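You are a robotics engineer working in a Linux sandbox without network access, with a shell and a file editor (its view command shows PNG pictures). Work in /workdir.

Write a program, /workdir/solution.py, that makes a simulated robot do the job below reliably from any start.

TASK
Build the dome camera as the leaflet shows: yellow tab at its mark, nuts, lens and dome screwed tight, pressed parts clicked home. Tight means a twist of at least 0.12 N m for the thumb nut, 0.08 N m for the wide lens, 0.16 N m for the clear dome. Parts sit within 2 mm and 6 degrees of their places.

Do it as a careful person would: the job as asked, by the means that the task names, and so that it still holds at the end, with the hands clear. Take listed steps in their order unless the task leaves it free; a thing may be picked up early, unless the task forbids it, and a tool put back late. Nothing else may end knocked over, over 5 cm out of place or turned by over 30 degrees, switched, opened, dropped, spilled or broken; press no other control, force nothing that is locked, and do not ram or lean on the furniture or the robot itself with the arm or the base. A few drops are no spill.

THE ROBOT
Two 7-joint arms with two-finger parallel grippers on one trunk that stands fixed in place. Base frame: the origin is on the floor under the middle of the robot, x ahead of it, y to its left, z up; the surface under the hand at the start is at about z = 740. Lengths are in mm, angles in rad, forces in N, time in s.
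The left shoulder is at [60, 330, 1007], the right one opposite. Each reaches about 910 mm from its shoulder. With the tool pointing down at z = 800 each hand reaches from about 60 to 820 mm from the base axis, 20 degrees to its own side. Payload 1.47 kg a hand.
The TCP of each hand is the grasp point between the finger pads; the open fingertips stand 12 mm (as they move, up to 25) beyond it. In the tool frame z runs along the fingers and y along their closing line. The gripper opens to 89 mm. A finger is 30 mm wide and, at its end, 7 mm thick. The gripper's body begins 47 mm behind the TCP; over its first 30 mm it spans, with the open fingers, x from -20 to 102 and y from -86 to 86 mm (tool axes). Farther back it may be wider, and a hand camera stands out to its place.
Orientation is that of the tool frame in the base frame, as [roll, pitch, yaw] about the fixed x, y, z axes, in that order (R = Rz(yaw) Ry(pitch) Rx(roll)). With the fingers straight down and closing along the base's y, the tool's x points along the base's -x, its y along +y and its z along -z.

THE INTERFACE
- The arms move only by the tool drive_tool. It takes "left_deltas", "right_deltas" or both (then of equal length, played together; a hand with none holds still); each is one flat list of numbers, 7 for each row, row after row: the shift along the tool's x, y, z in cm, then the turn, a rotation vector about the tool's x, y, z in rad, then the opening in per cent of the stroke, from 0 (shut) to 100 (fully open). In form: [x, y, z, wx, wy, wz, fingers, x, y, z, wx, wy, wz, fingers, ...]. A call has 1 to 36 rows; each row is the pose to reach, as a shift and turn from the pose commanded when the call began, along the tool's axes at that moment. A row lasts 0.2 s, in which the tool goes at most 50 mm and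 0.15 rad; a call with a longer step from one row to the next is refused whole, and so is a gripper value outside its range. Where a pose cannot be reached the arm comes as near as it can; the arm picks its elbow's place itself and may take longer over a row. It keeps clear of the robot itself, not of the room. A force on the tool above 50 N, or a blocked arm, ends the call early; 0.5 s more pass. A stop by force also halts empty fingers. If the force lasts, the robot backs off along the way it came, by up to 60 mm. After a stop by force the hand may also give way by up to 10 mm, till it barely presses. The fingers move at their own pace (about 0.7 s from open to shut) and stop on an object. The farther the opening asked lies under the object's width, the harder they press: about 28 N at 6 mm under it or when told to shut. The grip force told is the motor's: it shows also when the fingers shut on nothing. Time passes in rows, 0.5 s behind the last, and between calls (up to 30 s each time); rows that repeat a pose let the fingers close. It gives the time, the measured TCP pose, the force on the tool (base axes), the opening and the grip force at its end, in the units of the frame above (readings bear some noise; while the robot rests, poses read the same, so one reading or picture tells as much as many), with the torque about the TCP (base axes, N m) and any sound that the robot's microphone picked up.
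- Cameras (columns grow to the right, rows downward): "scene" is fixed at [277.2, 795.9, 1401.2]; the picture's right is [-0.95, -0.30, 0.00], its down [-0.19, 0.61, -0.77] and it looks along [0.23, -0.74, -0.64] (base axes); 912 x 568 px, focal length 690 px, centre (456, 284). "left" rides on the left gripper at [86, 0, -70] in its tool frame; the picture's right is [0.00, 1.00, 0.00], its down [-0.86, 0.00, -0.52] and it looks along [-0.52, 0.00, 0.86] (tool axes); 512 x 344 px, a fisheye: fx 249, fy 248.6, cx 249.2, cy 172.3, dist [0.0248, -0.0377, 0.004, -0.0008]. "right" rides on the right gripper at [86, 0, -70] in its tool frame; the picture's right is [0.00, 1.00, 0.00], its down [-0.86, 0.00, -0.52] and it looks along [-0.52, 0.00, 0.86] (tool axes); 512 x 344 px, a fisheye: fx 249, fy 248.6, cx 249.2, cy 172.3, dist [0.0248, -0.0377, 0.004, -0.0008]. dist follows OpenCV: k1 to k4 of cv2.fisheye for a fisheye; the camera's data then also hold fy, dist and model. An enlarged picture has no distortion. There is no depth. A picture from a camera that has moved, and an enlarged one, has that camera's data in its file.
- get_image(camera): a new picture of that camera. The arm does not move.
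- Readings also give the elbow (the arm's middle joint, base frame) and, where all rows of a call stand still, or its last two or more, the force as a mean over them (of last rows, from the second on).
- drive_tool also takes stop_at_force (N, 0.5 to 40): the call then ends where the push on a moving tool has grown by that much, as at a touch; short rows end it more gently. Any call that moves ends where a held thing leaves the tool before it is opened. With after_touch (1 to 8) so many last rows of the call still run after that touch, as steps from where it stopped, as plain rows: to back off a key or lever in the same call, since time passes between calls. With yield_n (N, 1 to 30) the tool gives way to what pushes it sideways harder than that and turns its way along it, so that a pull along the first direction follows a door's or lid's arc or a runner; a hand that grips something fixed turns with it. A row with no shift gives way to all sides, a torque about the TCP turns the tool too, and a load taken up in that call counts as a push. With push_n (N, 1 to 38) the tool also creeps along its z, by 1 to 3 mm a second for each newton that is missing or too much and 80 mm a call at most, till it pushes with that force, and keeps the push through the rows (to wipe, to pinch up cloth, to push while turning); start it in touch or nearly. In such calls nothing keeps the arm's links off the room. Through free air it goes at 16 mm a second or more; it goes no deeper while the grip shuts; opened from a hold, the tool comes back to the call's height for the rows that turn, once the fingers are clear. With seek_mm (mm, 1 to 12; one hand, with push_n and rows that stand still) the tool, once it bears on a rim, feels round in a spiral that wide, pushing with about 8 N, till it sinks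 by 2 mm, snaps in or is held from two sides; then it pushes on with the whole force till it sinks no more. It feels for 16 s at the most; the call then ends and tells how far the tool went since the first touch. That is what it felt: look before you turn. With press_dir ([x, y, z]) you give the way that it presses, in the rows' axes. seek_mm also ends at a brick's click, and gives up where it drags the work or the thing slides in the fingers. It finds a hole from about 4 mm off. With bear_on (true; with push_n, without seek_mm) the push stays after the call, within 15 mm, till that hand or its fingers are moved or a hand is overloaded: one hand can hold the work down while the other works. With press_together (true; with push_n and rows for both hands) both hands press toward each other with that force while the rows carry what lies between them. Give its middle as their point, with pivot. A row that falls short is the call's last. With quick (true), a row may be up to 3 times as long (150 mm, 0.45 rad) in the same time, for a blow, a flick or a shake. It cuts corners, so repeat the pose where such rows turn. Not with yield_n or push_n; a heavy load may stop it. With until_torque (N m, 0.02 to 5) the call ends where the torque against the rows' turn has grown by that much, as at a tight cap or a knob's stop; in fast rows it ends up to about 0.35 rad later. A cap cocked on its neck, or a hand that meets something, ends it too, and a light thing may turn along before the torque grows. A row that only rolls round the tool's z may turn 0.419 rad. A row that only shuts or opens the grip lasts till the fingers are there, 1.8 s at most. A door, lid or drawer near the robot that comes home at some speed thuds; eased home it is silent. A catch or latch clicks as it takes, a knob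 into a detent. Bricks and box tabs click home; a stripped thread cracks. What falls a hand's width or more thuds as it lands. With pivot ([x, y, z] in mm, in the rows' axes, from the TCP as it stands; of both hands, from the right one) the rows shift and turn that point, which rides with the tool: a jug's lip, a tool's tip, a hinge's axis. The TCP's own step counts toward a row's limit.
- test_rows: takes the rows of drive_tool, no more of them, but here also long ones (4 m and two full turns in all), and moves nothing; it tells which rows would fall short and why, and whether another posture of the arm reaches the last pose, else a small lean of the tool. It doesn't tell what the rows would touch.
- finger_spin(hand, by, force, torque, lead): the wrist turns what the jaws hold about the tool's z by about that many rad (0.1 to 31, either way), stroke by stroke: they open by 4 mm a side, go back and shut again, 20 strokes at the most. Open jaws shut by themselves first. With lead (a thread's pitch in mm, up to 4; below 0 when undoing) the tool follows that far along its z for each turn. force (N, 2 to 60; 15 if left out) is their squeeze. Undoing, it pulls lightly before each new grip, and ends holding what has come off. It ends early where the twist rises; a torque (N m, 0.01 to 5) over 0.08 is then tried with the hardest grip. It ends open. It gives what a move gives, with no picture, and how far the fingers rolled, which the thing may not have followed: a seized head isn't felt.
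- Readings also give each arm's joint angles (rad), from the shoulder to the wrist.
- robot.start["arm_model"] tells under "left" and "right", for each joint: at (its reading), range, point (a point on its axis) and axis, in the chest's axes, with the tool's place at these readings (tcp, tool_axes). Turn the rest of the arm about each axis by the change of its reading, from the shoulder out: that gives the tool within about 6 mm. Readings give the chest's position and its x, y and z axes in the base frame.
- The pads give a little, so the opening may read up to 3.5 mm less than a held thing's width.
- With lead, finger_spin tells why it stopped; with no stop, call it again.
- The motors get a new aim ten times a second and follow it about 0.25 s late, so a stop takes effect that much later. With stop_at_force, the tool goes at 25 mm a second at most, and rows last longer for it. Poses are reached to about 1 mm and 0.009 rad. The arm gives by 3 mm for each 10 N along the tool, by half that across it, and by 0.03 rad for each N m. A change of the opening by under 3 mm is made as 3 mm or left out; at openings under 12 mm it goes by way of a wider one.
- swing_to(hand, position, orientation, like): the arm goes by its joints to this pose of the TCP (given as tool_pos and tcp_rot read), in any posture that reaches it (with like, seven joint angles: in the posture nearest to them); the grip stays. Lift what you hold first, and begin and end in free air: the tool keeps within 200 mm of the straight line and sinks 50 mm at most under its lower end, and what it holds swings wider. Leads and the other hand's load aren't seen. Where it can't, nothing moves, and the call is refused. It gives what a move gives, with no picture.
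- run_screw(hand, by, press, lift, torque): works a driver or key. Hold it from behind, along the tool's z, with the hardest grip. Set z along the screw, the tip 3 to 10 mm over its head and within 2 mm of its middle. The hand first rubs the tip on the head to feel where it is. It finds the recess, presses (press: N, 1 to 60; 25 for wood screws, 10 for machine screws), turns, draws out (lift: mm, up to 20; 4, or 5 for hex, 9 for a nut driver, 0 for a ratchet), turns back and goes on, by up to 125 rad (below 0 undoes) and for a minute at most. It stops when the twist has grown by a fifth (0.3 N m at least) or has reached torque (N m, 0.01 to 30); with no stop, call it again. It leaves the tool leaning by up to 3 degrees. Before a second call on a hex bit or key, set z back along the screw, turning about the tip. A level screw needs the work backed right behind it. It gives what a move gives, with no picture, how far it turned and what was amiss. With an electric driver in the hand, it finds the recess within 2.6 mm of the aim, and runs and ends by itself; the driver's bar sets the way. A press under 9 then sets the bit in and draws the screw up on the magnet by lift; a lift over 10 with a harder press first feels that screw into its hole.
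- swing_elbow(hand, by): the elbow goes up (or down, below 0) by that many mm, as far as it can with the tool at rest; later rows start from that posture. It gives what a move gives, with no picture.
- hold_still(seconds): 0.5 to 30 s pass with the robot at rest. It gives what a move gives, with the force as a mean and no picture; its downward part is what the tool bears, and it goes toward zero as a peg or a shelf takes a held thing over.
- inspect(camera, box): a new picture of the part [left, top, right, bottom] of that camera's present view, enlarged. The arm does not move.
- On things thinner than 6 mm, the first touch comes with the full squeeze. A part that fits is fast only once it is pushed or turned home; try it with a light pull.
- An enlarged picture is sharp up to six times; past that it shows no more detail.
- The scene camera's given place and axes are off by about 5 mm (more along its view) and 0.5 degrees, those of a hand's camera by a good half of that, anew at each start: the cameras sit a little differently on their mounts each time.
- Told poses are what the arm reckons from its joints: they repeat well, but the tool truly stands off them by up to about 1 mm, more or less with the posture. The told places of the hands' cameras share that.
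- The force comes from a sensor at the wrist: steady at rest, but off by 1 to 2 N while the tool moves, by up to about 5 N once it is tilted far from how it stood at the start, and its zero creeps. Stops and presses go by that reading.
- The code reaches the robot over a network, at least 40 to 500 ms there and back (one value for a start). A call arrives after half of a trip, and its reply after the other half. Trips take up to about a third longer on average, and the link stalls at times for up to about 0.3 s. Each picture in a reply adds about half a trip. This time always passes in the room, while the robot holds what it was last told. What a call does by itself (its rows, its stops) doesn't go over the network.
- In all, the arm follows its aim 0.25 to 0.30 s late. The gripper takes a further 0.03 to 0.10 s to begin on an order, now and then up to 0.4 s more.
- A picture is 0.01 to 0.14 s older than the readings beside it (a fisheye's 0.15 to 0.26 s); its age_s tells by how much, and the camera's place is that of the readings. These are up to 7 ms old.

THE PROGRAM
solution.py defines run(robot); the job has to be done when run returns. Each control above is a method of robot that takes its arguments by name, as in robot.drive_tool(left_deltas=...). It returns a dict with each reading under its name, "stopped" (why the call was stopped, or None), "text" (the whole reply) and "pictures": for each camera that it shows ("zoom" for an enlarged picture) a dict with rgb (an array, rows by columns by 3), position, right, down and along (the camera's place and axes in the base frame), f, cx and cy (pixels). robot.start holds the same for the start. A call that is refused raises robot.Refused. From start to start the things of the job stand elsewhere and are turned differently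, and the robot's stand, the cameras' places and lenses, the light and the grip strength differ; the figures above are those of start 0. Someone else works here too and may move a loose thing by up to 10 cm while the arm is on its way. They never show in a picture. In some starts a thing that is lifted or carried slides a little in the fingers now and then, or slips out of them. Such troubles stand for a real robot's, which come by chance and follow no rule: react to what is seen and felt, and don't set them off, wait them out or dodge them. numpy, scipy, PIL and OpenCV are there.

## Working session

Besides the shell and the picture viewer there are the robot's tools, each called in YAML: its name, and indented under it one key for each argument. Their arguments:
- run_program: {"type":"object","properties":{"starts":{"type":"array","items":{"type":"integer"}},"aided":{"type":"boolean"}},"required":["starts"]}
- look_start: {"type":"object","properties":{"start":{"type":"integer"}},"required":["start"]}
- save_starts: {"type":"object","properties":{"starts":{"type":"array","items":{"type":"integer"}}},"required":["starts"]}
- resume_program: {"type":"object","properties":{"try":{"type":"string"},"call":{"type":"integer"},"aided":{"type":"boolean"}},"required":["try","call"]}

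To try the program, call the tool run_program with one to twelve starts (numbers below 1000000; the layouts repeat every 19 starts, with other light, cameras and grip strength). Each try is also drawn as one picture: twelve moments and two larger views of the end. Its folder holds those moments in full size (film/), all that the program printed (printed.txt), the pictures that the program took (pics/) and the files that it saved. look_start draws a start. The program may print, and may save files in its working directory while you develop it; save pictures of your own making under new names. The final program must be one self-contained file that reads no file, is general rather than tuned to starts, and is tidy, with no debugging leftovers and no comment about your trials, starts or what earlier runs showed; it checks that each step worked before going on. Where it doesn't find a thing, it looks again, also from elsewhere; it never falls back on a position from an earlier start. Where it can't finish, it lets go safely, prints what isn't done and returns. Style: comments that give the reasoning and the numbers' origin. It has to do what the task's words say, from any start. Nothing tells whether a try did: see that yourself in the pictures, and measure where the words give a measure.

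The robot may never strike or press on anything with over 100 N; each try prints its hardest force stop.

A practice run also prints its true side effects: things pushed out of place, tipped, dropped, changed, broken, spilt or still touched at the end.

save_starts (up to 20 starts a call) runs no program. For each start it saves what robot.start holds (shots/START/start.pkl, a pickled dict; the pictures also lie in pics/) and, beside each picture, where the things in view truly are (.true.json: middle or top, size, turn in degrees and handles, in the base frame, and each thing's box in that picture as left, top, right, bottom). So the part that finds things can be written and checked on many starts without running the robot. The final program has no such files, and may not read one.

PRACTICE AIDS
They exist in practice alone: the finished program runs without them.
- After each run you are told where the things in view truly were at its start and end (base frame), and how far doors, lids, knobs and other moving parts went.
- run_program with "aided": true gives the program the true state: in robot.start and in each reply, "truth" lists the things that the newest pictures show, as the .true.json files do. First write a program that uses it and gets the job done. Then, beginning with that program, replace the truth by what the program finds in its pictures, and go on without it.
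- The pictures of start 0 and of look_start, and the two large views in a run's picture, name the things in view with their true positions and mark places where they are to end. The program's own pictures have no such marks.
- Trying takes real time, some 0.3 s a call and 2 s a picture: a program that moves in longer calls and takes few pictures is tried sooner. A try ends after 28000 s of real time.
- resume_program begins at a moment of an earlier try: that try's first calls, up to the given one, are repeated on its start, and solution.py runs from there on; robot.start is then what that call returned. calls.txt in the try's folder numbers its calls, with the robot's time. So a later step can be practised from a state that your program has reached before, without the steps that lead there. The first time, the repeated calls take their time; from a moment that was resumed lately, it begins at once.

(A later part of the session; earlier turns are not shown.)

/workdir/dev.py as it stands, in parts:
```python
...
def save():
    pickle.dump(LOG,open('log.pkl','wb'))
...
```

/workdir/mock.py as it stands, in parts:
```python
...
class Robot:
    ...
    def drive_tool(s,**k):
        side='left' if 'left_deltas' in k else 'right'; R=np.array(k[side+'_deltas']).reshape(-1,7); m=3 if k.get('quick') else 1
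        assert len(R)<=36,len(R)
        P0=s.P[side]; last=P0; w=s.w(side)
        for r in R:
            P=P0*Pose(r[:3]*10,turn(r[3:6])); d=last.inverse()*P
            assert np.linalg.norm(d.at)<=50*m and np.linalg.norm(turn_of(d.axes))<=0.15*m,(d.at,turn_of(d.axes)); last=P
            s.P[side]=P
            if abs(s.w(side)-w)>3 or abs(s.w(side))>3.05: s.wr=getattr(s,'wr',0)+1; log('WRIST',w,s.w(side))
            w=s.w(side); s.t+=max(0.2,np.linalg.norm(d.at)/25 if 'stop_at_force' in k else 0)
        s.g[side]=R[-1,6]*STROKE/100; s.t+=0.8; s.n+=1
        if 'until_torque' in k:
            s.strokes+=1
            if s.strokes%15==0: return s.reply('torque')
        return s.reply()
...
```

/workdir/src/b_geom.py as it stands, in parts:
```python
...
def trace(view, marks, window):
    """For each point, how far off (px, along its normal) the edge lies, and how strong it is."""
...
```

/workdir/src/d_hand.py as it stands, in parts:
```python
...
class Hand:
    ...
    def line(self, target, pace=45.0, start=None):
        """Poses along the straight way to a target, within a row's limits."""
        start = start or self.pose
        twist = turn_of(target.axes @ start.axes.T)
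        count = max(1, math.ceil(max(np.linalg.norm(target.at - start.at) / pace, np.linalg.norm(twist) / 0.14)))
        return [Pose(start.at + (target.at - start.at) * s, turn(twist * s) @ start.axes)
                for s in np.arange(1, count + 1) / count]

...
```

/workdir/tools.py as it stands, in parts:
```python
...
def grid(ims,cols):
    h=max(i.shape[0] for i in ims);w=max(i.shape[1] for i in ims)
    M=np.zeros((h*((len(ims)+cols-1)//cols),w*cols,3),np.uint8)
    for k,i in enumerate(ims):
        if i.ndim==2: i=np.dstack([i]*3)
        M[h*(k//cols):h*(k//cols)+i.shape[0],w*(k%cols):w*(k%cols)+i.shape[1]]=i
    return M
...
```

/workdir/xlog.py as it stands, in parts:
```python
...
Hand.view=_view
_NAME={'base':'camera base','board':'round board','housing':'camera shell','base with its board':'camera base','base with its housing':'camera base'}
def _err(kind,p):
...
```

```bash
cd /workdir; ls runs/035_start24 runs/035_start24/film; grep -n "finger_spin" e*.py xexp.py | cut -c1-200; grep -n "hold\b\|def hold\|45" e13.py | head -20 | cut -c1-220; grep -h "other arm" runs/035*/trace.txt | wc -l;  grep -h "HOLD_DOWN" runs/035*/trace.txt | wc -l
```

```text
runs/035_start24:
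calls.txt
film
film.png
pics
printed.txt
solution.py
trace.txt
views.jsonl

runs/035_start24/film:
00_0s.png
01_35s.png
02_70s.png
03_127s.png
04_183s.png
05_293s.png
06_431s.png
07_599s.png
08_827s.png
09_969s.png
10_1134s.png
11_1321s.png
e14.py:47:    r=s.link.call('finger_spin',hand='right',by=12,force=20,lead=0.5); show(R,'spin w %.2f'%R.wrist)
e16.py:40:    print('== finger_spin')
e16.py:43:        r=s.link.call('finger_spin',hand='right',by=0.6,force=60,torque=0.2,lead=0.8); show(R,'spun'); line(' after',t0)
10:    s.c=Pose((530,45,740)); yaw=math.pi/2
18:    A=turn((-math.radians(45),0,0))@tool_axes(0); tip=c+(0,23.5,30.3)
30:    L.go(at((450,330),930,0))
52:    centre(s,R,g,72,yaw,SHELL,80); R.look(s.c.at+65*UP,45)
53:    lower(R,32,force=3,pace=1); brief(R,'liner',g,s.c); R.look(s.c.at+55*UP,45); print(tru(R,'dome liner'))
55:    R.set_gap(66); R.go(R.pose.shifted((0,0,30)),pace=10); R.look(s.c.at+55*UP,45); print(tru(R,'dome liner'))
57:    g=pick(R,DOME,Pose((652,-29,740)),yaw,59,45,2,radius=45,squeeze=6,safe=880); s.g=g; show(R,'dome')
58:    centre(s,R,g,75,yaw,SHELL,85); R.look(s.c.at+65*UP,45)
59:    lower(R,40,force=3,pace=1); brief(R,'dome',g,s.c); R.look(s.c.at+55*UP,45); print(tru(R,'clear dome'))
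68:        t0=regrip(-2.5); spin(h,g,0,z0=3,hold=1); tws=[]
71:            if tws[-1]>0.045: break
73:        h.drive([h.pose.shifted((0,0,max(0,h.read('ft_force')[2]*0.45)))]*2)
74:        if tws[-1]>0.045: break
76:        t0=regrip(0); spin(h,g,0,z0=F*0.6,hold=1)
37
26
```

```bash
cd /workdir; sed -n 1,70p e16.py | cut -c1-220; grep -n "spun\|after\|== " runs/034*/printed.txt | head -20 | cut -c1-200; python3 -c "
from PIL import Image
im=Image.open('runs/035_start24/film/07_599s.png'); print(im.size)"; for s in 23 24 25 26 27 28; do ls runs/035_start$s/film | tr '\n' ' '; echo; grep "push_n" runs/035_start$s/trace.txt | awk '{printf "%s ",$2}'; echo; done
```

```text
def main(robot,s):
    L,R=s.L,s.R
    st=s.bd.outer((*STUDS[0],0))
    def rel():
        T=tru(R); n=min([t for t in T if t['name']=='thumb nut'],key=lambda t:apart(t['centre'],st)); b=[t for t in T if t['name']=='camera base'][0]
        return 'base %s rel %.0f'%(b['yaw'],n['yaw']-b['yaw'])
    def line(tag,t0=0):
        tw=twist(R,g)-t0
        print(tag,'z %.1f yaw %.1f'%(R.pose.at[2],math.degrees(yaw_of(R.pose))),R.read('ft_force'),'gap',R.gap,R.read('gripper_force'),'twist %.3f'%tw,rel(),(R.link.reading['stopped'] or '')[:80])
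    L.set_gap(22); L.go(L.pose.shifted((0,0,40)),pace=10); L.travel(at((480,230),900,math.pi),900)
    if R.mount is MOUNT or np.allclose(R.mount.at,MOUNT.at): print(R.calibrate())
    yaw=heading(s.bd.at-st); R.opening=22
    R.travel(at(st,830,yaw),880)
    g=Pose((0,0,25.4+6.7)); N=[Pose.upright((*st[:2],756.7))]
    def regrip(dy,opening,tips=6.7,off=0):
        R.set_gap(21); R.go(R.pose.shifted((0,0,max(0,790-R.pose.at[2]))),pace=5)
        N[0]=find(R,NUT,N[0],20,reach=3,zs=0.3)
        g.at[:]=(-off,0,25.4+tips)
        t=tool_for(R,g,np.r_[N[0].at[:2],756.7],yaw+dy); R.go(Pose((*t.at[:2],R.pose.at[2]),t.axes)); R.go(t,pace=5)
        R.opening=opening; spin(R,g,0,pre=1,hold=2); line('grip'); return twist(R,g)
    N[0]=find(R,NUT,N[0],20,reach=4,zs=0.3)
    az=math.radians(65)
    A=turn((az-math.pi/2)*UP)@turn((-math.radians(45),0,0))@tool_axes(math.pi); tip=s.bd.at+12*level(az)+29.6*UP
    T=Pose(tip-A[:,2]*25.7,A); L.opening=0
    def hold():
        L.go(T.shifted(-A[:,2]*8),pace=20)
        L.drive(L.line(T.shifted(A[:,2]*6),1),stop_at_force=3); show(L,'touch'); print((L.pose.outer((0,0,25.7))-s.bd.at))
        still(L,6,push_n=18,bear_on=True,press_dir=[float(v) for v in unit(A.T@np.array([0,0,-1.0]))]); show(L,'bear')
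    regrip(0.25,21)
    print(L.travel(at(tip+110*level(az),880,yaw_of(T)),900)); L.go(T.shifted(-A[:,2]*60)); show(L,'near')
    hold()
    print('== two hands, weak')
    for k in range(2):
        t0=regrip(0.25+0.1*k,13)
        for i in range(6): spin(R,g,0.08,step=0.04); line(' turn',t0)
    print('== two hands, full')
    for k in range(2):
        t0=regrip(0.25+0.1*k,0)
        for i in range(6): spin(R,g,0.08,step=0.04); line(' turn',t0)
    print('== finger_spin')
    for k in range(2):
        t0=regrip(0.3,0)
        r=s.link.call('finger_spin',hand='right',by=0.6,force=60,torque=0.2,lead=0.8); show(R,'spun'); line(' after',t0)
    print('== undo')
    for k in range(2):
        t0=regrip(-0.25,0)
        for i in range(4): spin(R,g,-0.08,step=0.04); line(' turn',t0)
    R.set_gap(21)
    L.go(T.shifted(-A[:,2]*60),pace=10)
    print('== tips on board, weak')
    for k in range(3):
        t0=regrip(0.2+0.1*k,13,tips=1.0,off=9)
        spin(R,g,0,hold=5,push_n=20); line(' press',t0)
        for i in range(4): spin(R,g,0.1,step=0.05,push_n=20); line(' turn',t0)
        R.drive([R.pose.shifted((0,0,9))]*2)
    R.set_gap(21)
10:== two hands, weak
27:== two hands, full
44:== finger_spin
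47:spun t 535.5 [493.3  -0.9 787.2] yaw 0.632 lean 0.005 F [ 0.3 -0.1 -0.5] T [0.03 0.05 0.  ] gap 0.0 21.9 | the jaws are shut, and hold nothing fingers rolled: 0.0 strokes: 0 stopped: the jaws are s
48: after z 787.2 yaw 36.2 [ 0.3 -0.1 -0.5] gap 0.0 21.9 twist 0.000 base 127.0 rel -80 the jaws are shut, and hold nothing
51:spun t 544.5 [495.1  -0.6 787.3] yaw 0.629 lean 0.008 F [ 0.4  0.  -0.4] T [0.02 0.06 0.  ] gap 0.0 22.2 | the jaws are shut, and hold nothing fingers rolled: 0.0 strokes: 0 stopped: the jaws are s
52: after z 787.3 yaw 36.0 [ 0.4  0.  -0.4] gap 0.0 22.2 twist -0.000 base 127.0 rel -80 the jaws are shut, and hold nothing
53:== undo
66:== tips on board, weak
(640, 400)
00_0s.png 01_24s.png 02_60s.png 03_83s.png 04_149s.png 05_186s.png 06_304s.png 07_397s.png 08_582s.png 09_717s.png 10_937s.png 11_989s.png 
804.6 896.7 972.1 
00_0s.png 01_35s.png 02_70s.png 03_127s.png 04_183s.png 05_293s.png 06_431s.png 07_599s.png 08_827s.png 09_969s.png 10_1134s.png 11_1321s.png 
572.5 637.7 715.0 874.5 939.3 1011.4 1175.5 1240.8 1306.0 
00_0s.png 01_25s.png 02_47s.png 03_72s.png 04_98s.png 05_156s.png 06_211s.png 07_262s.png 08_329s.png 09_410s.png 10_508s.png 11_608s.png 
429.6 502.1 574.9 
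00_0s.png 01_26s.png 02_58s.png 03_83s.png 04_136s.png 05_177s.png 06_233s.png 07_296s.png 08_368s.png 09_456s.png 10_600s.png 11_735s.png 
347.1 417.5 
00_0s.png 01_41s.png 02_64s.png 03_99s.png 04_181s.png 05_226s.png 06_316s.png 07_391s.png 08_546s.png 09_767s.png 10_852s.png 11_949s.png 
520.8 596.8 
00_0s.png 01_38s.png 02_63s.png 03_134s.png 04_171s.png 05_275s.png 06_342s.png 07_474s.png 08_588s.png 09_811s.png 10_950s.png 11_1104s.png 
468.9 534.9 604.9 781.5 848.0 923.2 
```

```bash
cd /workdir; python3 -c "
from PIL import Image
a=Image.open('runs/035_start25/film/10_508s.png');b=Image.open('runs/035_start28/film/11_1104s.png')
m=Image.new('RGB',(1280,400));m.paste(a,(0,0));m.paste(b,(640,0));m.save('tmp/m.png')"
```

```text
(no output)
```

View /workdir/tmp/m.png

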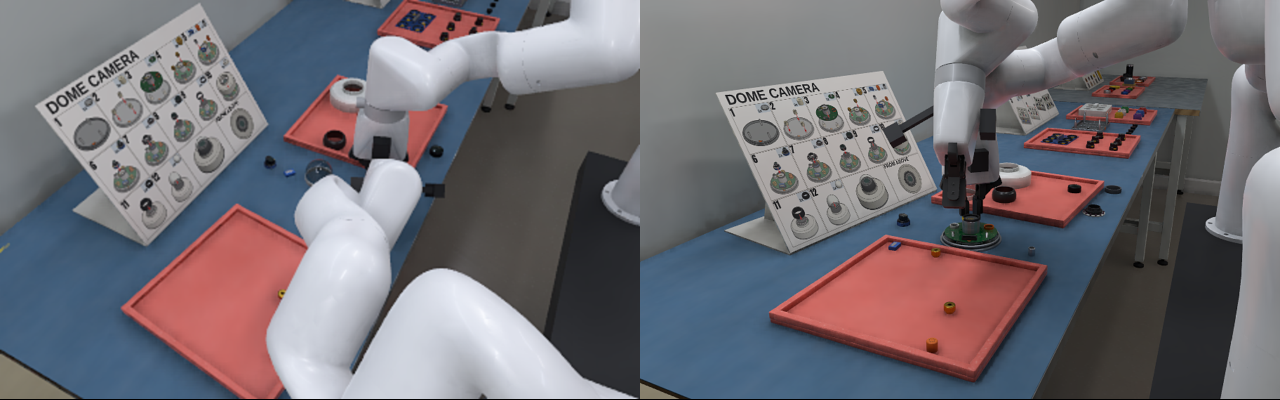

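View /workdir/start0/pics/000_scene.png

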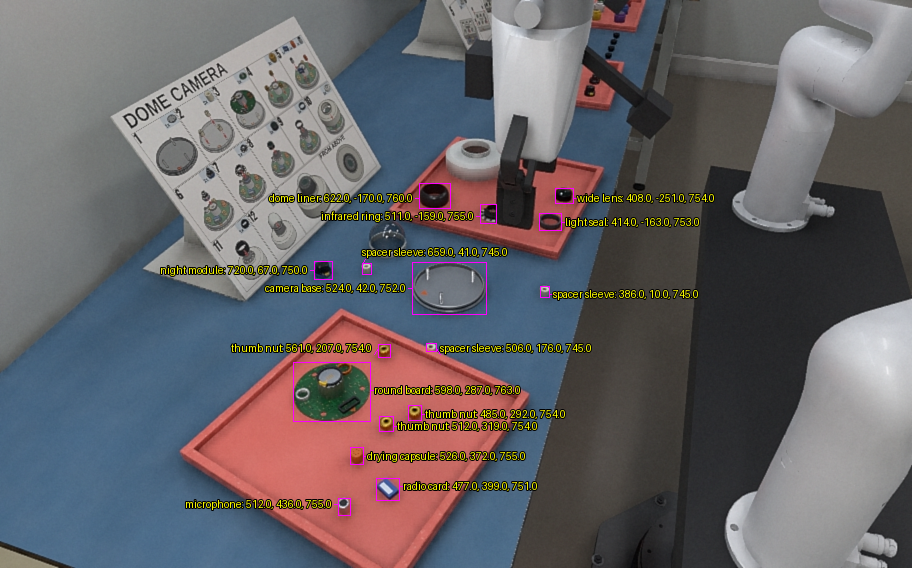

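```bash
cd /workdir; cat start0/pics/000_scene.json | head -c 600; echo; ls shots | tr '\n' ' '; cat > tmp/h.py <<'E'
import pickle,numpy as np,cv2,glob
from scipy.spatial.transform import Rotation
out=[]
for d in sorted(glob.glob('shots/*')):
    s=pickle.load(open(d+'/start.pkl','rb')); p=s['pictures']['scene']
    A=np.column_stack([p['right'],p['down'],p['along']]); 
    for side in ('left','right'):
        T=np.array(s[side+'_tool_pos']); R=Rotation.from_euler('xyz',s[side+'_tcp_rot']).as_matrix()
        q=(np.array([T+R@(0,0,z) for z in (0,-200)])-p['position'])@A; px=q[:,:2]/q[:,2:]*p['f']+(p['cx'],p['cy'])
        eye=(np.array(p['position'])-T)@R
        if px[1,1]>0 and 60<px[0,0]<850: print(d,side,px.round().tolist(),eye.round())
E
python3 tmp/h.py
```

```text
{"position": [277.2, 795.9, 1401.2], "right": [-0.9532, -0.3022, 0.0], "down": [-0.1921, 0.6058, -0.7721], "along": [0.2334, -0.736, -0.6355], "f": 690.5, "cx": 456.0, "cy": 284.0, "age_s": 0.067}
0 1 10 11 12 13 14 15 16 17 18 2 3 4 5 6 7 8 9 shots/12 left [[509.0, 227.0], [517.0, 4.0]] [ -58.  651. -285.]
shots/14 left [[323.0, 122.0], [308.0, 0.0]] [  333. -1104.  -634.]
shots/14 right [[342.0, 188.0], [326.0, 45.0]] [ 271. -840. -587.]
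shots/15 left [[443.0, 204.0], [440.0, 5.0]] [  64.  578. -407.]
shots/16 left [[385.0, 226.0], [373.0, 30.0]] [ 434.  512. -425.]
shots/4 left [[464.0, 217.0], [466.0, 21.0]] [ 282.  451. -376.]
shots/7 left [[276.0, 203.0], [222.0, 122.0]] [ 228. -307. -783.]
shots/7 right [[507.0, 304.0], [523.0, 251.0]] [ 204.   -6. -796.]
shots/9 left [[503.0, 208.0], [515.0, 2.0]] [   0.  543. -377.]
```

```bash
cd /workdir; cat > tmp/h.py <<'E'
import pickle,numpy as np,cv2,glob
from scipy.spatial.transform import Rotation
tiles=[]
for d,side in (('0','left'),('9','left'),('16','left'),('14','right')):
    s=pickle.load(open('shots/'+d+'/start.pkl','rb')); p=s['pictures']['scene']
    A=np.column_stack([p['right'],p['down'],p['along']]); 
    T=np.array(s[side+'_tool_pos']); R=Rotation.from_euler('xyz',s[side+'_tcp_rot']).as_matrix()
    def pr(P):
        q=(T+np.array(P,float)@R.T-p['position'])@A; return q[:,:2]/q[:,2:]*p['f']+(p['cx'],p['cy'])
    c=pr([(20,0,-90)])[0]; k=2.0 if d!='14' else 3; 
    M=np.array([[k,0,220-k*c[0]],[0,k,260-k*c[1]]]); im=cv2.warpAffine(np.ascontiguousarray(p['rgb']),M,(440,560),flags=cv2.INTER_CUBIC)
    def ln(a,b,col):
        u=pr([a,b])@M[:,:2].T+M[:,2]; cv2.line(im,tuple(int(v) for v in u[0]),tuple(int(v) for v in u[1]),col,1)
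    for z in (0,-50,-100,-150,-200): ln((-75,0,z),(125,0,z),(255,255,0))
    for x in (-75,-50,-25,0,50,100): ln((x,0,25),(x,0,-200),(0,255,0) if x else (255,0,0))
    tiles.append(im)
cv2.imwrite('tmp/m.png',np.hstack(tiles)[...,::-1])
E
python3 tmp/h.py
```

```text
(no output)
```

View /workdir/tmp/m.png

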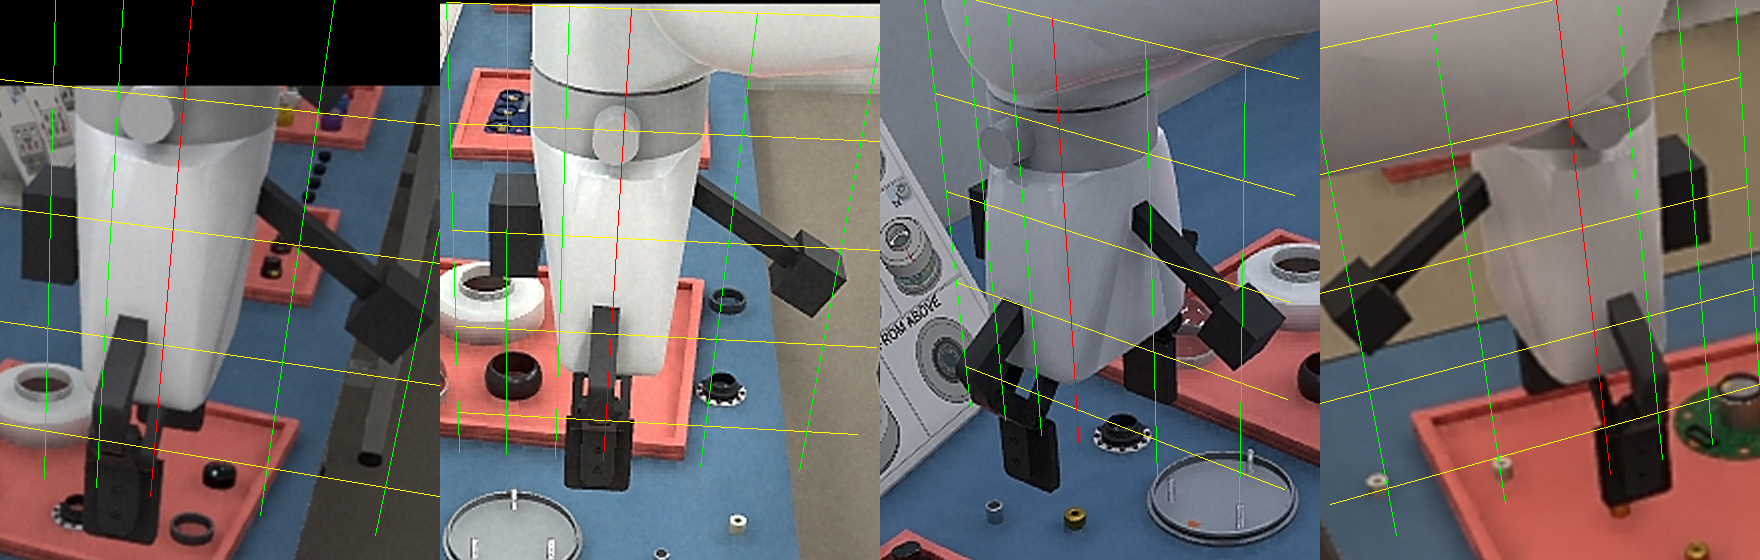

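```bash
cd /workdir; awk '$1>=175 && $1<=219' runs/035_start27/trace.txt | sed 's/stopped in row/row/; s/  */ /g; s/base with its board/deck/; s/.quick.: True//; s/until_torque/ut/' | cut -c1-170 | grep -v "g21\.\|LOWER\|lower"; echo;  awk '$1>=274 && $1<=286' runs/035_start27/trace.txt | sed 's/stopped in row/row/; s/  */ /g; s/base with its board/deck/; s/.quick.: True//; s/until_torque/ut/' | cut -c1-190 | grep -v "LOWER\|lower"
```

```text
 175 375.1 FIT thumb nut view 175 [585.97 84.92 762.24] yaw -25.2 lean 0.004 sup 0.96 n 135 moved [-1.17 0.26 5.53] 0.5 true-fit [ 1.03 0.08 -0.24] yaw 128.2
 175 375.1 = standing_proud 5.937
 175 375.1 PRESENT left thumb nut@[ 0. 37.5 16.7]
 175 375.1 RUN_DOWN left thumb nut@[ 0. 37.5 16.7]
 176 379.3 . L 8 [589.9 93.1 826.6] y1.13 l0.00 w-1.79 g23.6 [0. 0.3 0.3] 
 177 379.3 FIT deck view 177 [570.07 50.72 739.79] yaw -25.1 lean 0.000 sup 0.69 n 323 moved [ 0.18 -0.08 0.19] 0.1 true-fit [0.93 0.28 0.21] yaw 0.1
 177 379.3 CLOSE_ON left [589.77 92.84 788.77] 15
 178 381.6 . L 2 [589.9 93.1 826.6] y1.13 l0.00 w-1.79 g23.6 [-0.1 0.3 0.3] 
 179 384.4 . L 9 [589.8 92.8 789.2] y1.13 l0.00 w-1.82 g23.6 [-0.1 0.3 0.3] {'stop_at_force': 4} 
 180 385.8 . L 1 [589.8 92.7 789.3] y1.13 l0.00 w-1.82 g15.2 [0. 0.2 0.3] 
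 182 391.3 . L 9 [594.5 85.4 788.2] y0.04 l0.00 w-2.79 g14.4 [0.2 0.2 0.6] {, 'ut': 0.05} 
 183 394.1 . L 8 [580.3 92.4 788.6] y2.23 l0.00 w-0.82 g20.4 [-0.1 0.3 0.1] {} 
 184 397.1 . L 9 [595.2 85.1 787.9] y0.03 l0.00 w-2.80 g14.8 [-0.8 2.1 0.9] {, 'ut': 0.05} 
 185 399.9 . L 8 [580.8 91.3 789. ] y2.23 l0.00 w-0.82 g20.8 [-0.1 0.3 0.2] {} 
 186 403.2 . L 9 [593.9 85.3 788.7] y0.03 l0.00 w-2.80 g15.2 [-0.3 0.8 1.2] {, 'ut': 0.05} 
 187 403.2 FIT deck view 187 [569.45 50.74 738.98] yaw -24.5 lean 0.000 sup 0.75 n 304 moved [-0.62 0.02 -0.81] 0.6 true-fit [ 0.55 -0.74 1.02] yaw 0.5
 189 410.6 . L 9 [594.1 84.7 787.3] y0.04 l0.00 w-2.78 g15.2 [ 0.4 -0.4 0.6] {, 'ut': 0.05} 
 191 416.8 . L 9 [594.5 84.8 787.4] y0.05 l0.01 w-2.77 g15.2 [1. 1.5 0.5] {, 'ut': 0.05} 
 193 423.4 . L 9 [594.1 85.3 787.6] y0.04 l0.00 w-2.79 g14.4 [-1.8 0.3 1.5] {, 'ut': 0.05} 
 194 423.4 FIT deck view 194 [568.9 50.61 738.93] yaw -23.9 lean 0.000 sup 0.77 n 306 moved [-0.55 -0.13 -0.05] 0.6 true-fit [ 0.1 -0.61 1.07] yaw -0.1
 195 427.0 . L 8 [578.9 92.4 787.5] y2.25 l0.01 w-0.81 g20.4 [-0.3 0.1 0.3] {} 
 196 430.8 . L 9 [593.5 84.9 787.4] y0.05 l0.01 w-2.77 g14.8 [1.1 1.8 0.9] {, 'ut': 0.05} 
 197 433.6 . L 8 [578. 91.2 788.4] y2.25 l0.01 w-0.80 g20.8 [-0.2 0.2 0. ] {} 
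 198 437.0 . L 9 [592.4 85.4 787.7] y0.05 l0.00 w-2.77 g15.2 [-0.2 -2.3 1.9] {, 'ut': 0.05} 
 200 443.1 . L 9 [594.1 85. 787.4] y0.06 l0.01 w-2.78 g15.2 [-0.5 1.6 0.6] {, 'ut': 0.05} 
 201 443.1 FIT deck view 201 [568.75 50.43 738.91] yaw -25.8 lean 0.001 sup 0.73 n 307 moved [-0.15 -0.17 -0.02] -1.9 true-fit [ 0.25 -0.43 1.09] yaw 0.8
 203 450.4 . L 9 [593.7 83.9 786.8] y0.02 l0.01 w-2.79 g14.8 [ 0.4 -0.3 0.5] {, 'ut': 0.05} 
 204 453.2 . L 8 [579.9 91.7 787.6] y2.22 l0.00 w-0.83 g20.8 [-0.1 0.2 0.1] {} 
 205 456.5 . L 9 [594.2 84.5 787.4] y0.02 l0.00 w-2.81 g14.4 [-0.1 1.1 0.2] {, 'ut': 0.05} 
 206 459.3 . L 8 [579.5 90.7 787.7] y2.22 l0.01 w-0.82 g20.4 [-0.2 0.1 0.2] {} 
 207 462.7 . L 9 [593.3 84.2 787.7] y0.02 l0.01 w-2.78 g14.8 [ 0.2 -1.6 1. ] {, 'ut': 0.05} 
 208 462.7 FIT deck view 208 [567.73 49.92 739.23] yaw -24.4 lean 0.000 sup 0.63 n 304 moved [-1.03 -0.52 0.32] 1.4 true-fit [1.27 0.08 0.77] yaw -0.6
 209 466.3 . L 8 [577.8 91.6 788. ] y2.25 l0.00 w-0.80 g20.8 [-0.3 0.2 0.4] {} 
 210 470.1 . L 9 [591.9 84.9 787.8] y0.04 l0.01 w-2.78 g15.2 [0.9 0.9 0.7] {, 'ut': 0.05} 
 212 476.2 . L 9 [591.4 85.6 787.4] y0.05 l0.01 w-2.77 g15.2 [-0.8 0.8 0.5] {, 'ut': 0.05} 
 214 482.4 . L 9 [591.4 84.8 787.4] y0.04 l0.00 w-2.78 g14.8 [-2.1 0.1 0.9] {, 'ut': 0.05} 
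 215 482.4 FIT deck view 215 [565.66 49.93 739.51] yaw -25.3 lean 0.001 sup 0.66 n 307 moved [-2.07 0.01 0.29] -1.0 true-fit [1.34 0.07 0.49] yaw 0.3
 216 486.0 . L 8 [576.5 90.9 788.4] y2.23 l0.00 w-0.81 g20.8 [-0.5 0. -0.1] {} 
 217 488.6 . L 9 [587.1 92.1 788.5] y1.05 l0.00 w-1.87 g14.4 [-1. 0.7 0.6] {, 'ut': 0.05} STOP row 6 (left hand): the torque grew by the amount asked 
 218 490.0 . L 1 [587.1 92.1 788.5] y1.05 l0.00 w-1.87 g23.6 [-0.4 0.3 0. ] 
 219 492.0 . L 5 [587. 92.6 827.1] y1.05 l0.00 w-1.85 g23.6 [-0.2 0.2 0. ] 
 219 492.0 PRESENT left thumb nut@[ 0. 37.5 16.7]
 219 492.0 TIGHTEN left thumb nut@[ 0. 37.5 16.7]

 274 616.5 . L 5 [585.6 85.7 826.8] y-2.33 l0.00 w0.83 g22.8 [-0.2 -0.1 0.3] 
 274 616.5 = tighten False
 274 616.5 PRESENT left thumb nut@[ 0. 37.5 16.7]
 274 616.5 RUN_DOWN left thumb nut@[ 0. 37.5 16.7]
 275 622.0 . R 22 [ 379.8 -379.7 980.5] y-2.09 l0.00 w-0.94 g0.0 [-0.5 -0.7 0.3] 
 276 627.9 . L 24 [582. 88.2 827. ] y1.21 l0.01 w-1.68 g22.8 [-0.1 0.2 0.3] 
 277 627.9 FIT deck view 277 [562.26 38.06 739.99] yaw -21.0 lean 0.000 sup 0.65 n 324 moved [-3.31 -6.34 0.18] -0.4 true-fit [-0.26 0.94 0.01] yaw -0.0
 277 627.9 CLOSE_ON left [578.9 81.48 788.97] 15
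 278 630.1 . L 2 [578.7 81.3 827.1] y1.21 l0.00 w-1.67 g22.8 [-0.2 0.3 0.3] 
 279 632.9 . L 9 [579. 81.1 788.5] y1.20 l0.00 w-1.69 g22.8 [-0.2 0.2 0.4] {'stop_at_force': 4} 
 280 634.2 . L 1 [579. 80.9 788.8] y1.20 l0.01 w-1.68 g15.2 [-0.2 0. 0.8] 
 281 636.4 . L 5 [570. 80. 789.4] y2.30 l0.01 w-0.70 g20.8 [0. 0.1 0.4] {} 
 282 638.1 . L 9 [569.7 79.7 788.9] y2.29 l0.01 w-0.70 g15.2 [-0.6 -0.6 0.7] {, 'ut': 0.05} STOP row 4 (left hand): the torque grew by the amount asked 
 283 639.5 . L 1 [570.3 80.4 788.9] y2.29 l0.01 w-0.71 g23.2 [-0.1 0.2 0.3] 
 284 641.5 . L 5 [570.6 80.1 827.2] y2.29 l0.01 w-0.68 g23.2 [-0.3 0.3 0.5] 
 284 641.5 PRESENT left thumb nut@[ 0. 37.5 16.7]
 284 641.5 TIGHTEN left thumb nut@[ 0. 37.5 16.7]
 285 646.9 . L 22 [575. 81.9 827.5] y-1.59 l0.00 w1.51 g23.2 [-0.2 0.1 0.5] 
 286 646.9 FIT deck view 286 [569.99 37.25 739.92] yaw -31.9 lean 0.000 sup 0.74 n 148 moved [ 7.73 -0.8 -0.07] -10.9 true-fit [ 0.01 -1.25 0.08] yaw 22.9
 286 646.9 twist -0.009
 286 646.9 CLOSE_ON left [591.65 77.9 788.9 ] 15
```

```bash
cd /workdir; for s in 26 27 28; do n=$(grep -n "does not reach its place" runs/035_start$s/trace.txt | head -1 | cut -d: -f1); sed -n "$((n-7)),${n}p" runs/035_start$s/trace.txt | sed 's/stopped in row/row/; s/  */ /g' | cut -c1-260; echo; done
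```

```text
 268 519.2 . R 8 [ 335.9 -420. 960. ] y-0.46 l0.01 w-2.70 g88.7 [-0.3 -0.3 0.1] 
 269 519.2 LEARN 12 missing [] work (array([522.6 , 5.87, 739.5 ]), -0.43) leaflet [(np.float64(724.0), 0.04)] trays 2
 269 519.2 seal[ 474. -308.]0.95 housing[ 602. -297.]0.79 nut[416. 324.]0.92 nut[427. 230.]0.92 capsule[655. 455.]0.81 microphone[438. 475.]0.71 dome[ 576. -151.]0.77 ring[ 456. -158.]0.73 lens[ 428. -235.]0.69 module[370. 8.]0.61 liner[ 308. -135.]0.68 card[3
 269 519.2 DO thumb nut@[ 0. 37.5 16.7] 0
 270 538.4 . R 11 [ 380.7 -380.1 979.4] y-1.38 l0.00 w-1.80 g88.7 [-0.1 -0.2 0. ] 
 271 541.9 . L 12 [541.4 5.2 827.1] y-0.73 l0.00 w2.32 g60.0 [-0.3 0.1 -0.1] 
 272 544.1 . L 7 [543.2 6.1 827.1] y-0.06 l0.00 w2.99 g60.0 [-0.3 -0.3 -0.3] 
 272 544.1 TROUBLE do the left hand does not reach its place

 327 747.1 . R 8 [ 336.2 -419.5 959.9] y-0.46 l0.00 w2.40 g88.8 [-0.3 -0.6 -0.3] 
 328 747.1 LEARN 12 missing [] work (array([570.03, 37.36, 741.14]), -0.15) leaflet [(np.float64(835.0), 0.01)] trays 2
 328 747.1 seal[445. 21.]0.95 nut[606. 259.]0.89 microphone[502. 250.]0.70 nut[534. 450.]0.83 ring[470. 101.]0.82 card[412. 391.]0.78 lens[ 508. -139.]0.67 liner[ 511. -226.]0.69 housing[ 672. -239.]0.84 capsule[805. 286.]0.62 dome[ 693. -114.]0.69 module[699.
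 328 747.1 DO thumb nut@[ 0. 37.5 16.7] 0
 329 766.5 . R 13 [ 380. -380.3 980.2] y0.65 l0.00 w1.46 g88.8 [-0.3 -0.5 -0.1] 
 330 770.5 . L 12 [589.5 36.7 827.8] y-0.64 l0.00 w2.47 g59.6 [-0.2 0.1 0.4] 
 331 772.6 . L 6 [590.9 37.8 827.2] y-0.11 l0.00 w2.98 g59.6 [-0.2 0.3 0.4] 
 331 772.6 TROUBLE do the left hand does not reach its place

 526 1097.0 . L 25 [456.6 86.3 894.7] y-2.81 l0.58 w0.79 g0.0 [ 1.8 -0.1 0.4] left hand out of reach, approached as far as the arm can: row 2 (row 2: the arm would meet the other arm; short by 5.0 mm and 0.122 rad)
 527 1098.2 . L 25 [456.6 86.3 894.7] y-2.81 l0.58 w0.79 g0.0 [1.8 0. 0.5] left hand out of reach, approached as far as the arm can: row 2 (row 2: the arm would meet the other arm; short by 5.0 mm and 0.122 rad)
 528 1099.3 . L 25 [456.6 86.3 894.7] y-2.81 l0.58 w0.79 g0.0 [ 1.8 -0.2 0.3] left hand out of reach, approached as far as the arm can: row 2 (row 2: the arm would meet the other arm; short by 5.0 mm and 0.122 rad)
 529 1100.4 . L 25 [456.6 86.3 894.7] y-2.81 l0.58 w0.79 g0.0 [ 2.1 -0.2 0.5] left hand out of reach, approached as far as the arm can: row 2 (row 2: the arm would meet the other arm; short by 5.0 mm and 0.122 rad)
 530 1101.5 . L 25 [456.6 86.3 894.7] y-2.81 l0.58 w0.79 g0.0 [ 1.7 -0.2 0.5] left hand out of reach, approached as far as the arm can: row 2 (row 2: the arm would meet the other arm; short by 5.0 mm and 0.122 rad)
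 531 1102.7 . L 25 [456.6 86.3 894.7] y-2.81 l0.58 w0.79 g0.0 [1.7 0. 0.4] left hand out of reach, approached as far as the arm can: row 2 (row 2: the arm would meet the other arm; short by 5.0 mm and 0.122 rad)
 532 1103.8 . L 25 [456.6 86.3 894.7] y-2.81 l0.58 w0.79 g0.0 [1.9 0. 0.5] left hand out of reach, approached as far as the arm can: row 2 (row 2: the arm would meet the other arm; short by 5.0 mm and 0.122 rad)
 532 1103.8 TROUBLE hold_down the left hand does not reach its place
```

```bash
cd /workdir; cat > tmp/w.py <<'E'
import re,sys,math,numpy as np
import matplotlib; matplotlib.use('Agg')
import matplotlib.pyplot as plt
fig,ax=plt.subplots(4,3,figsize=(16,10))
for k,s in enumerate(range(23,29)):
  D={'L':[],'R':[]}
  for l in open(f'runs/035_start{s}/trace.txt'):
    m=re.search(r'^ *(\d+) +([\d.]+) +\. ([LR]) \d+ \[(.*?)\] y(\S+) l(\S+) w(\S+)',l)
    if m and float(m[6])<0.1:
        p=[float(v) for v in m[4].split()]; o=1 if m[3]=='L' else -1
        az=math.atan2(p[1]-330*o,p[0]-60); off=(float(m[7])-o*(float(m[5])-az)+2*math.pi)%(2*math.pi)-math.pi
        D[m[3]].append((float(m[2]),off,o*az,float(m[7])))
  a=ax[k//3*2,k%3]; b=ax[k//3*2+1,k%3]
  for h,c in (('L','b'),('R','r')):
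    d=np.array(D[h]); a.plot(d[:,0],d[:,1],c+'.-'); b.plot(d[:,2],d[:,1],c+'.')
  a.set_title(s); a.grid(); b.grid()
plt.tight_layout(); plt.savefig('tmp/m.png',dpi=80)
E
python3 tmp/w.py 2>&1 | tail -3
```

```text
    import matplotlib; matplotlib.use('Agg')
    ^^^^^^^^^^^^^^^^^
ModuleNotFoundError: No module named 'matplotlib'
```

```bash
cd /workdir; cat > tmp/w.py <<'E'
import re,sys,math,numpy as np,cv2
im=np.full((600,1500,3),255,np.uint8)
for k,s in enumerate(range(23,29)):
  D={'L':[],'R':[]}
  for l in open(f'runs/035_start{s}/trace.txt'):
    m=re.search(r'^ *(\d+) +([\d.]+) +\. ([LR]) \d+ \[(.*?)\] y(\S+) l(\S+) w(\S+)',l)
    if m and float(m[6])<0.1:
        p=[float(v) for v in m[4].split()]; o=1 if m[3]=='L' else -1
        az=math.atan2(p[1]-330*o,p[0]-60); off=(float(m[7])-o*(float(m[5])-az)+2*math.pi)%(2*math.pi)-math.pi
        D[m[3]].append((float(m[2]),off,o*az,float(m[7])))
  x0,y0=k%3*500,k//3*300
  for v in (-1,-.5,0,.5,1): cv2.line(im,(x0,int(y0+150-v*110)),(x0+490,int(y0+150-v*110)),(200,200,200) if v else (0,0,0))
  for h,c in (('L',(255,0,0)),('R',(0,0,255))):
    d=np.array(D[h]); cv2.polylines(im,[np.c_[x0+d[:,0]*0.37,y0+150-d[:,1]*110].astype(np.int32)],False,c)
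  cv2.putText(im,str(s),(x0+5,y0+20),0,.6,(0,0,0))
cv2.imwrite('tmp/m.png',im)
E
python3 tmp/w.py 2>&1 | tail -3
```

```text
(no output)
```

View /workdir/tmp/m.png

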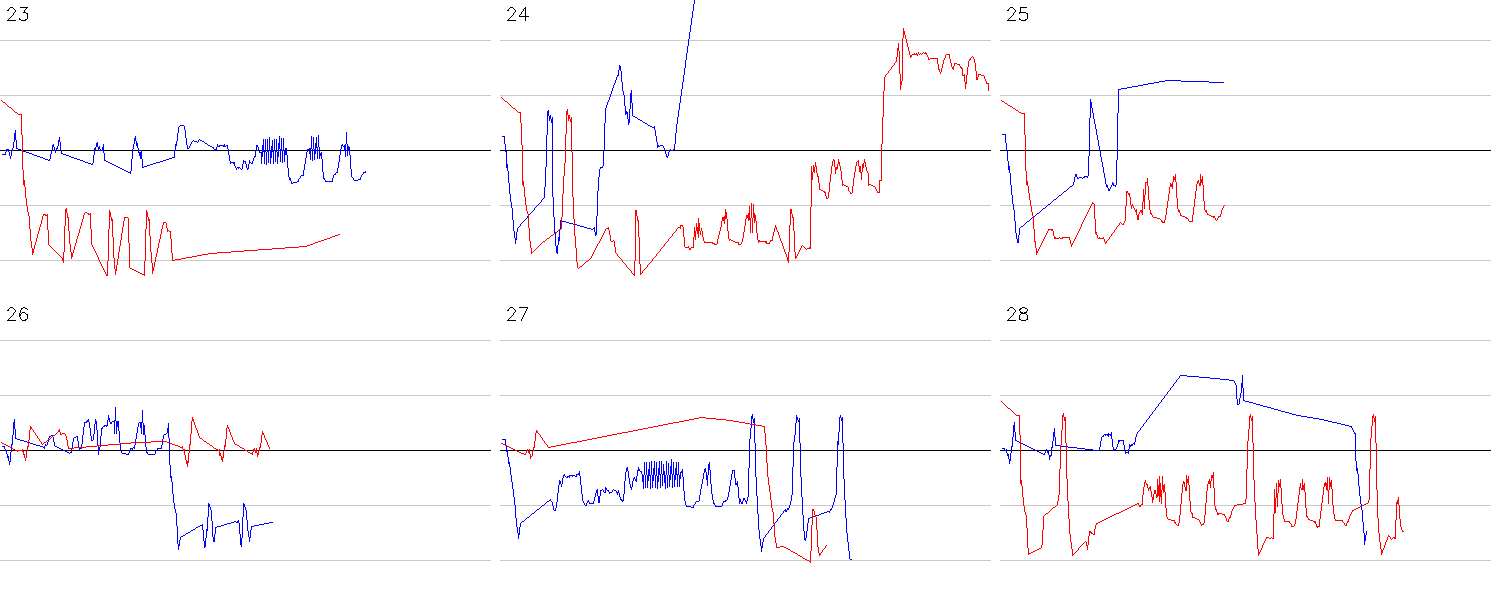

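```bash
cd /workdir; sed -n 14,42p e13.py | cut -c1-200; head -45 runs/031*/printed.txt | cut -c1-170
```

```text
    def grip(y):
        h.set_gap(38); t=tool_for(h,g,c+38.5*UP,y); h.go(Pose((*t.at[:2],h.pose.at[2]),t.axes)); h.go(t,pace=8)
        h.opening=0; spin(h,g,0,pre=1); return twist(h,g)
    t0=grip(yaw); print(yaws())
    A=turn((-math.radians(45),0,0))@tool_axes(0); tip=c+(0,23.5,30.3)
    t=Pose(tip-A[:,2]*25.7,A); L.opening=0
    print(L.travel(at(tip+(0,110,0),880,0),900))
    L.go(t.shifted(-A[:,2]*60))
    L.go(t.shifted(-A[:,2]*8),pace=10)
    L.drive(L.line(t.shifted(A[:,2]*3),1),stop_at_force=3); show(L,'touch'); print((L.pose.outer((0,0,25.7))-c))
    still(L,6,push_n=18,bear_on=True,press_dir=[float(v) for v in unit(A.T@np.array([0,-0.3,-1.0]))]); show(L,'bear'); print((L.pose.outer((0,0,25.7))-c)); show(R,'R'); print(twist(h,g)-t0,yaws())
    for sgn,n in ((-1,6),(1,9),(-1,3),(1,5)):
        for i in range(n):
            spin(h,g,sgn*0.07,step=0.035); tw=twist(h,g)-t0; print(' turn %d %.3f'%(sgn,tw),L.read('ft_force'),yaws())
            if tw>0.135: break
    L.go(t.shifted(-A[:,2]*60),pace=10); h.set_gap(40); h.go(h.pose.shifted((0,0,30)),pace=10); print(yaws())
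    L.go(at((450,330),930,0))
    yaw=3.0
    R.opening=47; R.travel(at((414,-163),800,yaw),870); p=find(R,SEAL,Pose((414,-163,748)),30)
    t=at(p.at,748+2.5+24.8,yaw); R.go(Pose((*t.at[:2],R.pose.at[2]),t.axes)); R.go(t,pace=5)
    for w in (34,31,28):
        R.opening=w; still(R,5); show(R,'seal %d'%w); R.look(p.at+5*UP,30)
        if R.read('gripper_force')>4: break
    g=R.pose.inverse()*p
    R.go(R.pose.shifted((0,0,25)),pace=10); show(R,'lifted'); R.look((R.pose*g).at+5*UP,30); print(tru(R,'light seal'))
    centre(s,R,g,70,yaw,FOOT,80); R.look(s.c.at+65*UP,35)
    lower(R,18,force=3,pace=1); brief(R,'seal',g,s.c); R.look(s.c.at+60*UP,35); print(tru(R,'light seal'))
    press(R,(6,12,20),g,s.c); print(tru(R,'light seal'))
    R.set_gap(48); R.go(R.pose.shifted((0,0,20)),pace=10); R.look(s.c.at+60*UP,35); print(tru(R,'light seal'))
resumed [0. 0. 0. 0. 0. 0.]
 view 0 [529.95  44.77 739.91] yaw 0.00 sup 0.88 130
[('camera ba', 122.0, 740.0), ('infrared ', 50.0, 785.0), ('wide lens', -110.0, 794.0)]
True
touch t 712.4 [529.8  86.4 802.9] yaw -0.008 lean 0.788 F [-0.6  0.1  0.3] T [-0.03 -0.06  0.04] gap 0.0 23.0 | stopped in row 11 (left hand): the force on the tool chang
[-0.14 23.42 29.85]
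bear t 714.2 [530.3  85.8 801.7] yaw -0.015 lean 0.795 F [-5.7  7.5 15.1] T [-0.19  0.03 -0.07] gap 0.0 22.2 |  
[ 0.41 22.69 28.78]
R t 714.2 [530.3  36.3 824.3] yaw 1.566 lean 0.004 F [ 2.5 -1.2 -0.5] T [-0.04  0.02 -0.1 ] gap 30.0 28.6 |  
-0.08336738662679988 [('camera ba', 122.0, 740.0), ('infrared ', 50.0, 785.0), ('wide lens', -110.0, 793.0)]
 turn -1 -0.137 [-6.5  7.7 16.7] [('camera ba', 122.0, 740.0), ('infrared ', 50.0, 785.0), ('wide lens', -106.0, 793.0)]
 turn -1 -0.142 [-6.   7.1 16.6] [('camera ba', 122.0, 740.0), ('infrared ', 50.0, 785.0), ('wide lens', -102.0, 793.0)]
 turn -1 -0.129 [-5.7  6.7 16.4] [('camera ba', 122.0, 740.0), ('infrared ', 50.0, 785.0), ('wide lens', -98.0, 793.0)]
 turn -1 -0.088 [-5.4  6.2 16.3] [('camera ba', 122.0, 740.0), ('infrared ', 50.0, 785.0), ('wide lens', -95.0, 793.0)]
 turn -1 -0.068 [-5.1  6.  16.1] [('camera ba', 122.0, 740.0), ('infrared ', 50.0, 785.0), ('wide lens', -90.0, 793.0)]
 turn -1 -0.043 [-5.   5.8 15.9] [('camera ba', 122.0, 740.0), ('infrared ', 50.0, 785.0), ('wide lens', -86.0, 793.0)]
 turn 1 0.037 [-3.6  4.3 15.2] [('camera ba', 122.0, 740.0), ('infrared ', 50.0, 785.0), ('wide lens', -90.0, 793.0)]
 turn 1 0.033 [-4.7  6.4 17.9] [('camera ba', 122.0, 740.0), ('infrared ', 49.0, 785.0), ('wide lens', -94.0, 793.0)]
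 turn 1 0.045 [-3.9  5.9 17.5] [('camera ba', 122.0, 740.0), ('infrared ', 48.0, 785.0), ('wide lens', -98.0, 793.0)]
 turn 1 0.074 [-2.6  4.7 17.2] [('camera ba', 122.0, 740.0), ('infrared ', 48.0, 785.0), ('wide lens', -101.0, 793.0)]
 turn 1 0.109 [-2.6  4.5 17. ] [('camera ba', 122.0, 740.0), ('infrared ', 47.0, 785.0), ('wide lens', -103.0, 793.0)]
 turn 1 0.126 [-2.   4.3 16.9] [('camera ba', 122.0, 740.0), ('infrared ', 47.0, 785.0), ('wide lens', -106.0, 793.0)]
 turn 1 0.128 [-1.6  4.  16.8] [('camera ba', 122.0, 740.0), ('infrared ', 46.0, 785.0), ('wide lens', -109.0, 793.0)]
 turn 1 0.130 [-1.4  4.  16.9] [('camera ba', 122.0, 740.0), ('infrared ', 46.0, 785.0), ('wide lens', -113.0, 793.0)]
 turn 1 0.161 [-1.2  3.7 17. ] [('camera ba', 122.0, 740.0), ('infrared ', 45.0, 785.0), ('wide lens', -116.0, 793.0)]
 turn -1 -0.143 [-1.2  3.2 16.8] [('camera ba', 122.0, 740.0), ('infrared ', 45.0, 785.0), ('wide lens', -112.0, 793.0)]
 turn -1 -0.126 [-1.5  3.2 17.1] [('camera ba', 122.0, 740.0), ('infrared ', 45.0, 785.0), ('wide lens', -109.0, 793.0)]
 turn -1 -0.109 [-1.4  3.1 16.9] [('camera ba', 122.0, 740.0), ('infrared ', 45.0, 785.0), ('wide lens', -104.0, 793.0)]
 turn 1 0.135 [-0.6  3.2 16.5] [('camera ba', 122.0, 740.0), ('infrared ', 45.0, 785.0), ('wide lens', -108.0, 793.0)]
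[('camera ba', 121.0, 740.0), ('infrared ', 45.0, 785.0), ('wide lens', -108.0, 794.0)]
 view 1 [ 414.45 -163.06  747.23] yaw 0.00 sup 0.98 193
seal 34 t 755.5 [ 414.4 -163.2  774.8] yaw -3.289 lean 0.007 F [ 0.7  0.1 -0.3] T [0.01 0.1  0.  ] gap 33.6 0.1 |  
seal 31 t 757.4 [ 414.3 -163.2  774.8] yaw -3.289 lean 0.007 F [ 0.6  0.2 -0.2] T [-0.01  0.09  0.  ] gap 30.8 0.5 |  
seal 28 t 759.3 [ 414.3 -163.2  774.8] yaw -3.289 lean 0.007 F [ 0.6  0.  -0.4] T [0.02 0.1  0.  ] gap 27.2 1.0 |  
lifted t 760.9 [ 413.8 -163.5  799.7] yaw -3.289 lean 0.007 F [ 0.6 -0.2 -0.6] T [0.05 0.09 0.  ] gap 27.2 1.7 |  
[{'name': 'light seal', 'centre': [414.0, -163.0, 772.0], 'size': [37.0, 37.0, 10.0], 'yaw': 96.0, 'tilt': 0, 'foot_top_z': [767.0, 777.0]}]
 view 6 [530.56  43.54 739.9 ] yaw 0.00 sup 0.83 128
  aim miss [-0.03  0.14  0.27]
seal t770 [ 0.53  0.07 63.13] [-0.1 -0.5  0.5] F [ 0.5  0.2 -0.1] gap 26.8 e on the tool changed by as much as was asked 
[{'name': 'light seal', 'centre': [414.0, -163.0, 753.0], 'size': [37.0, 37.0, 10.0], 'yaw': 96.0, 'tilt': 0, 'foot_top_z': [748.0, 758.0]}]
 press 6 t772 [ 0.07 -0.35 62.93] [ 0.1 -0.6  0.6] F [0.8 1.  2.5] gap 26.8  
 press 12 t773 [-0.01 -0.44 62.33] [ 0.1 -0.8  0.6] F [0.3 0.6 7.8] gap 27.2  
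 press 20 t774 [-0.09 -0.61 61.44] [ 0.6 -1.3  0.6] F [ 2.   1.5 13.8] gap 28.3  
 eased t775 [-0.03 -0.61 63.23] [-0.  -0.6  0.5] F [ 0.6  0.2 -0.3] gap 26.4  
[{'name': 'light seal', 'centre': [414.0, -163.0, 753.0], 'size': [37.0, 37.0, 10.0], 'yaw': 96.0, 'tilt': 0, 'foot_top_z': [748.0, 758.0]}]
```

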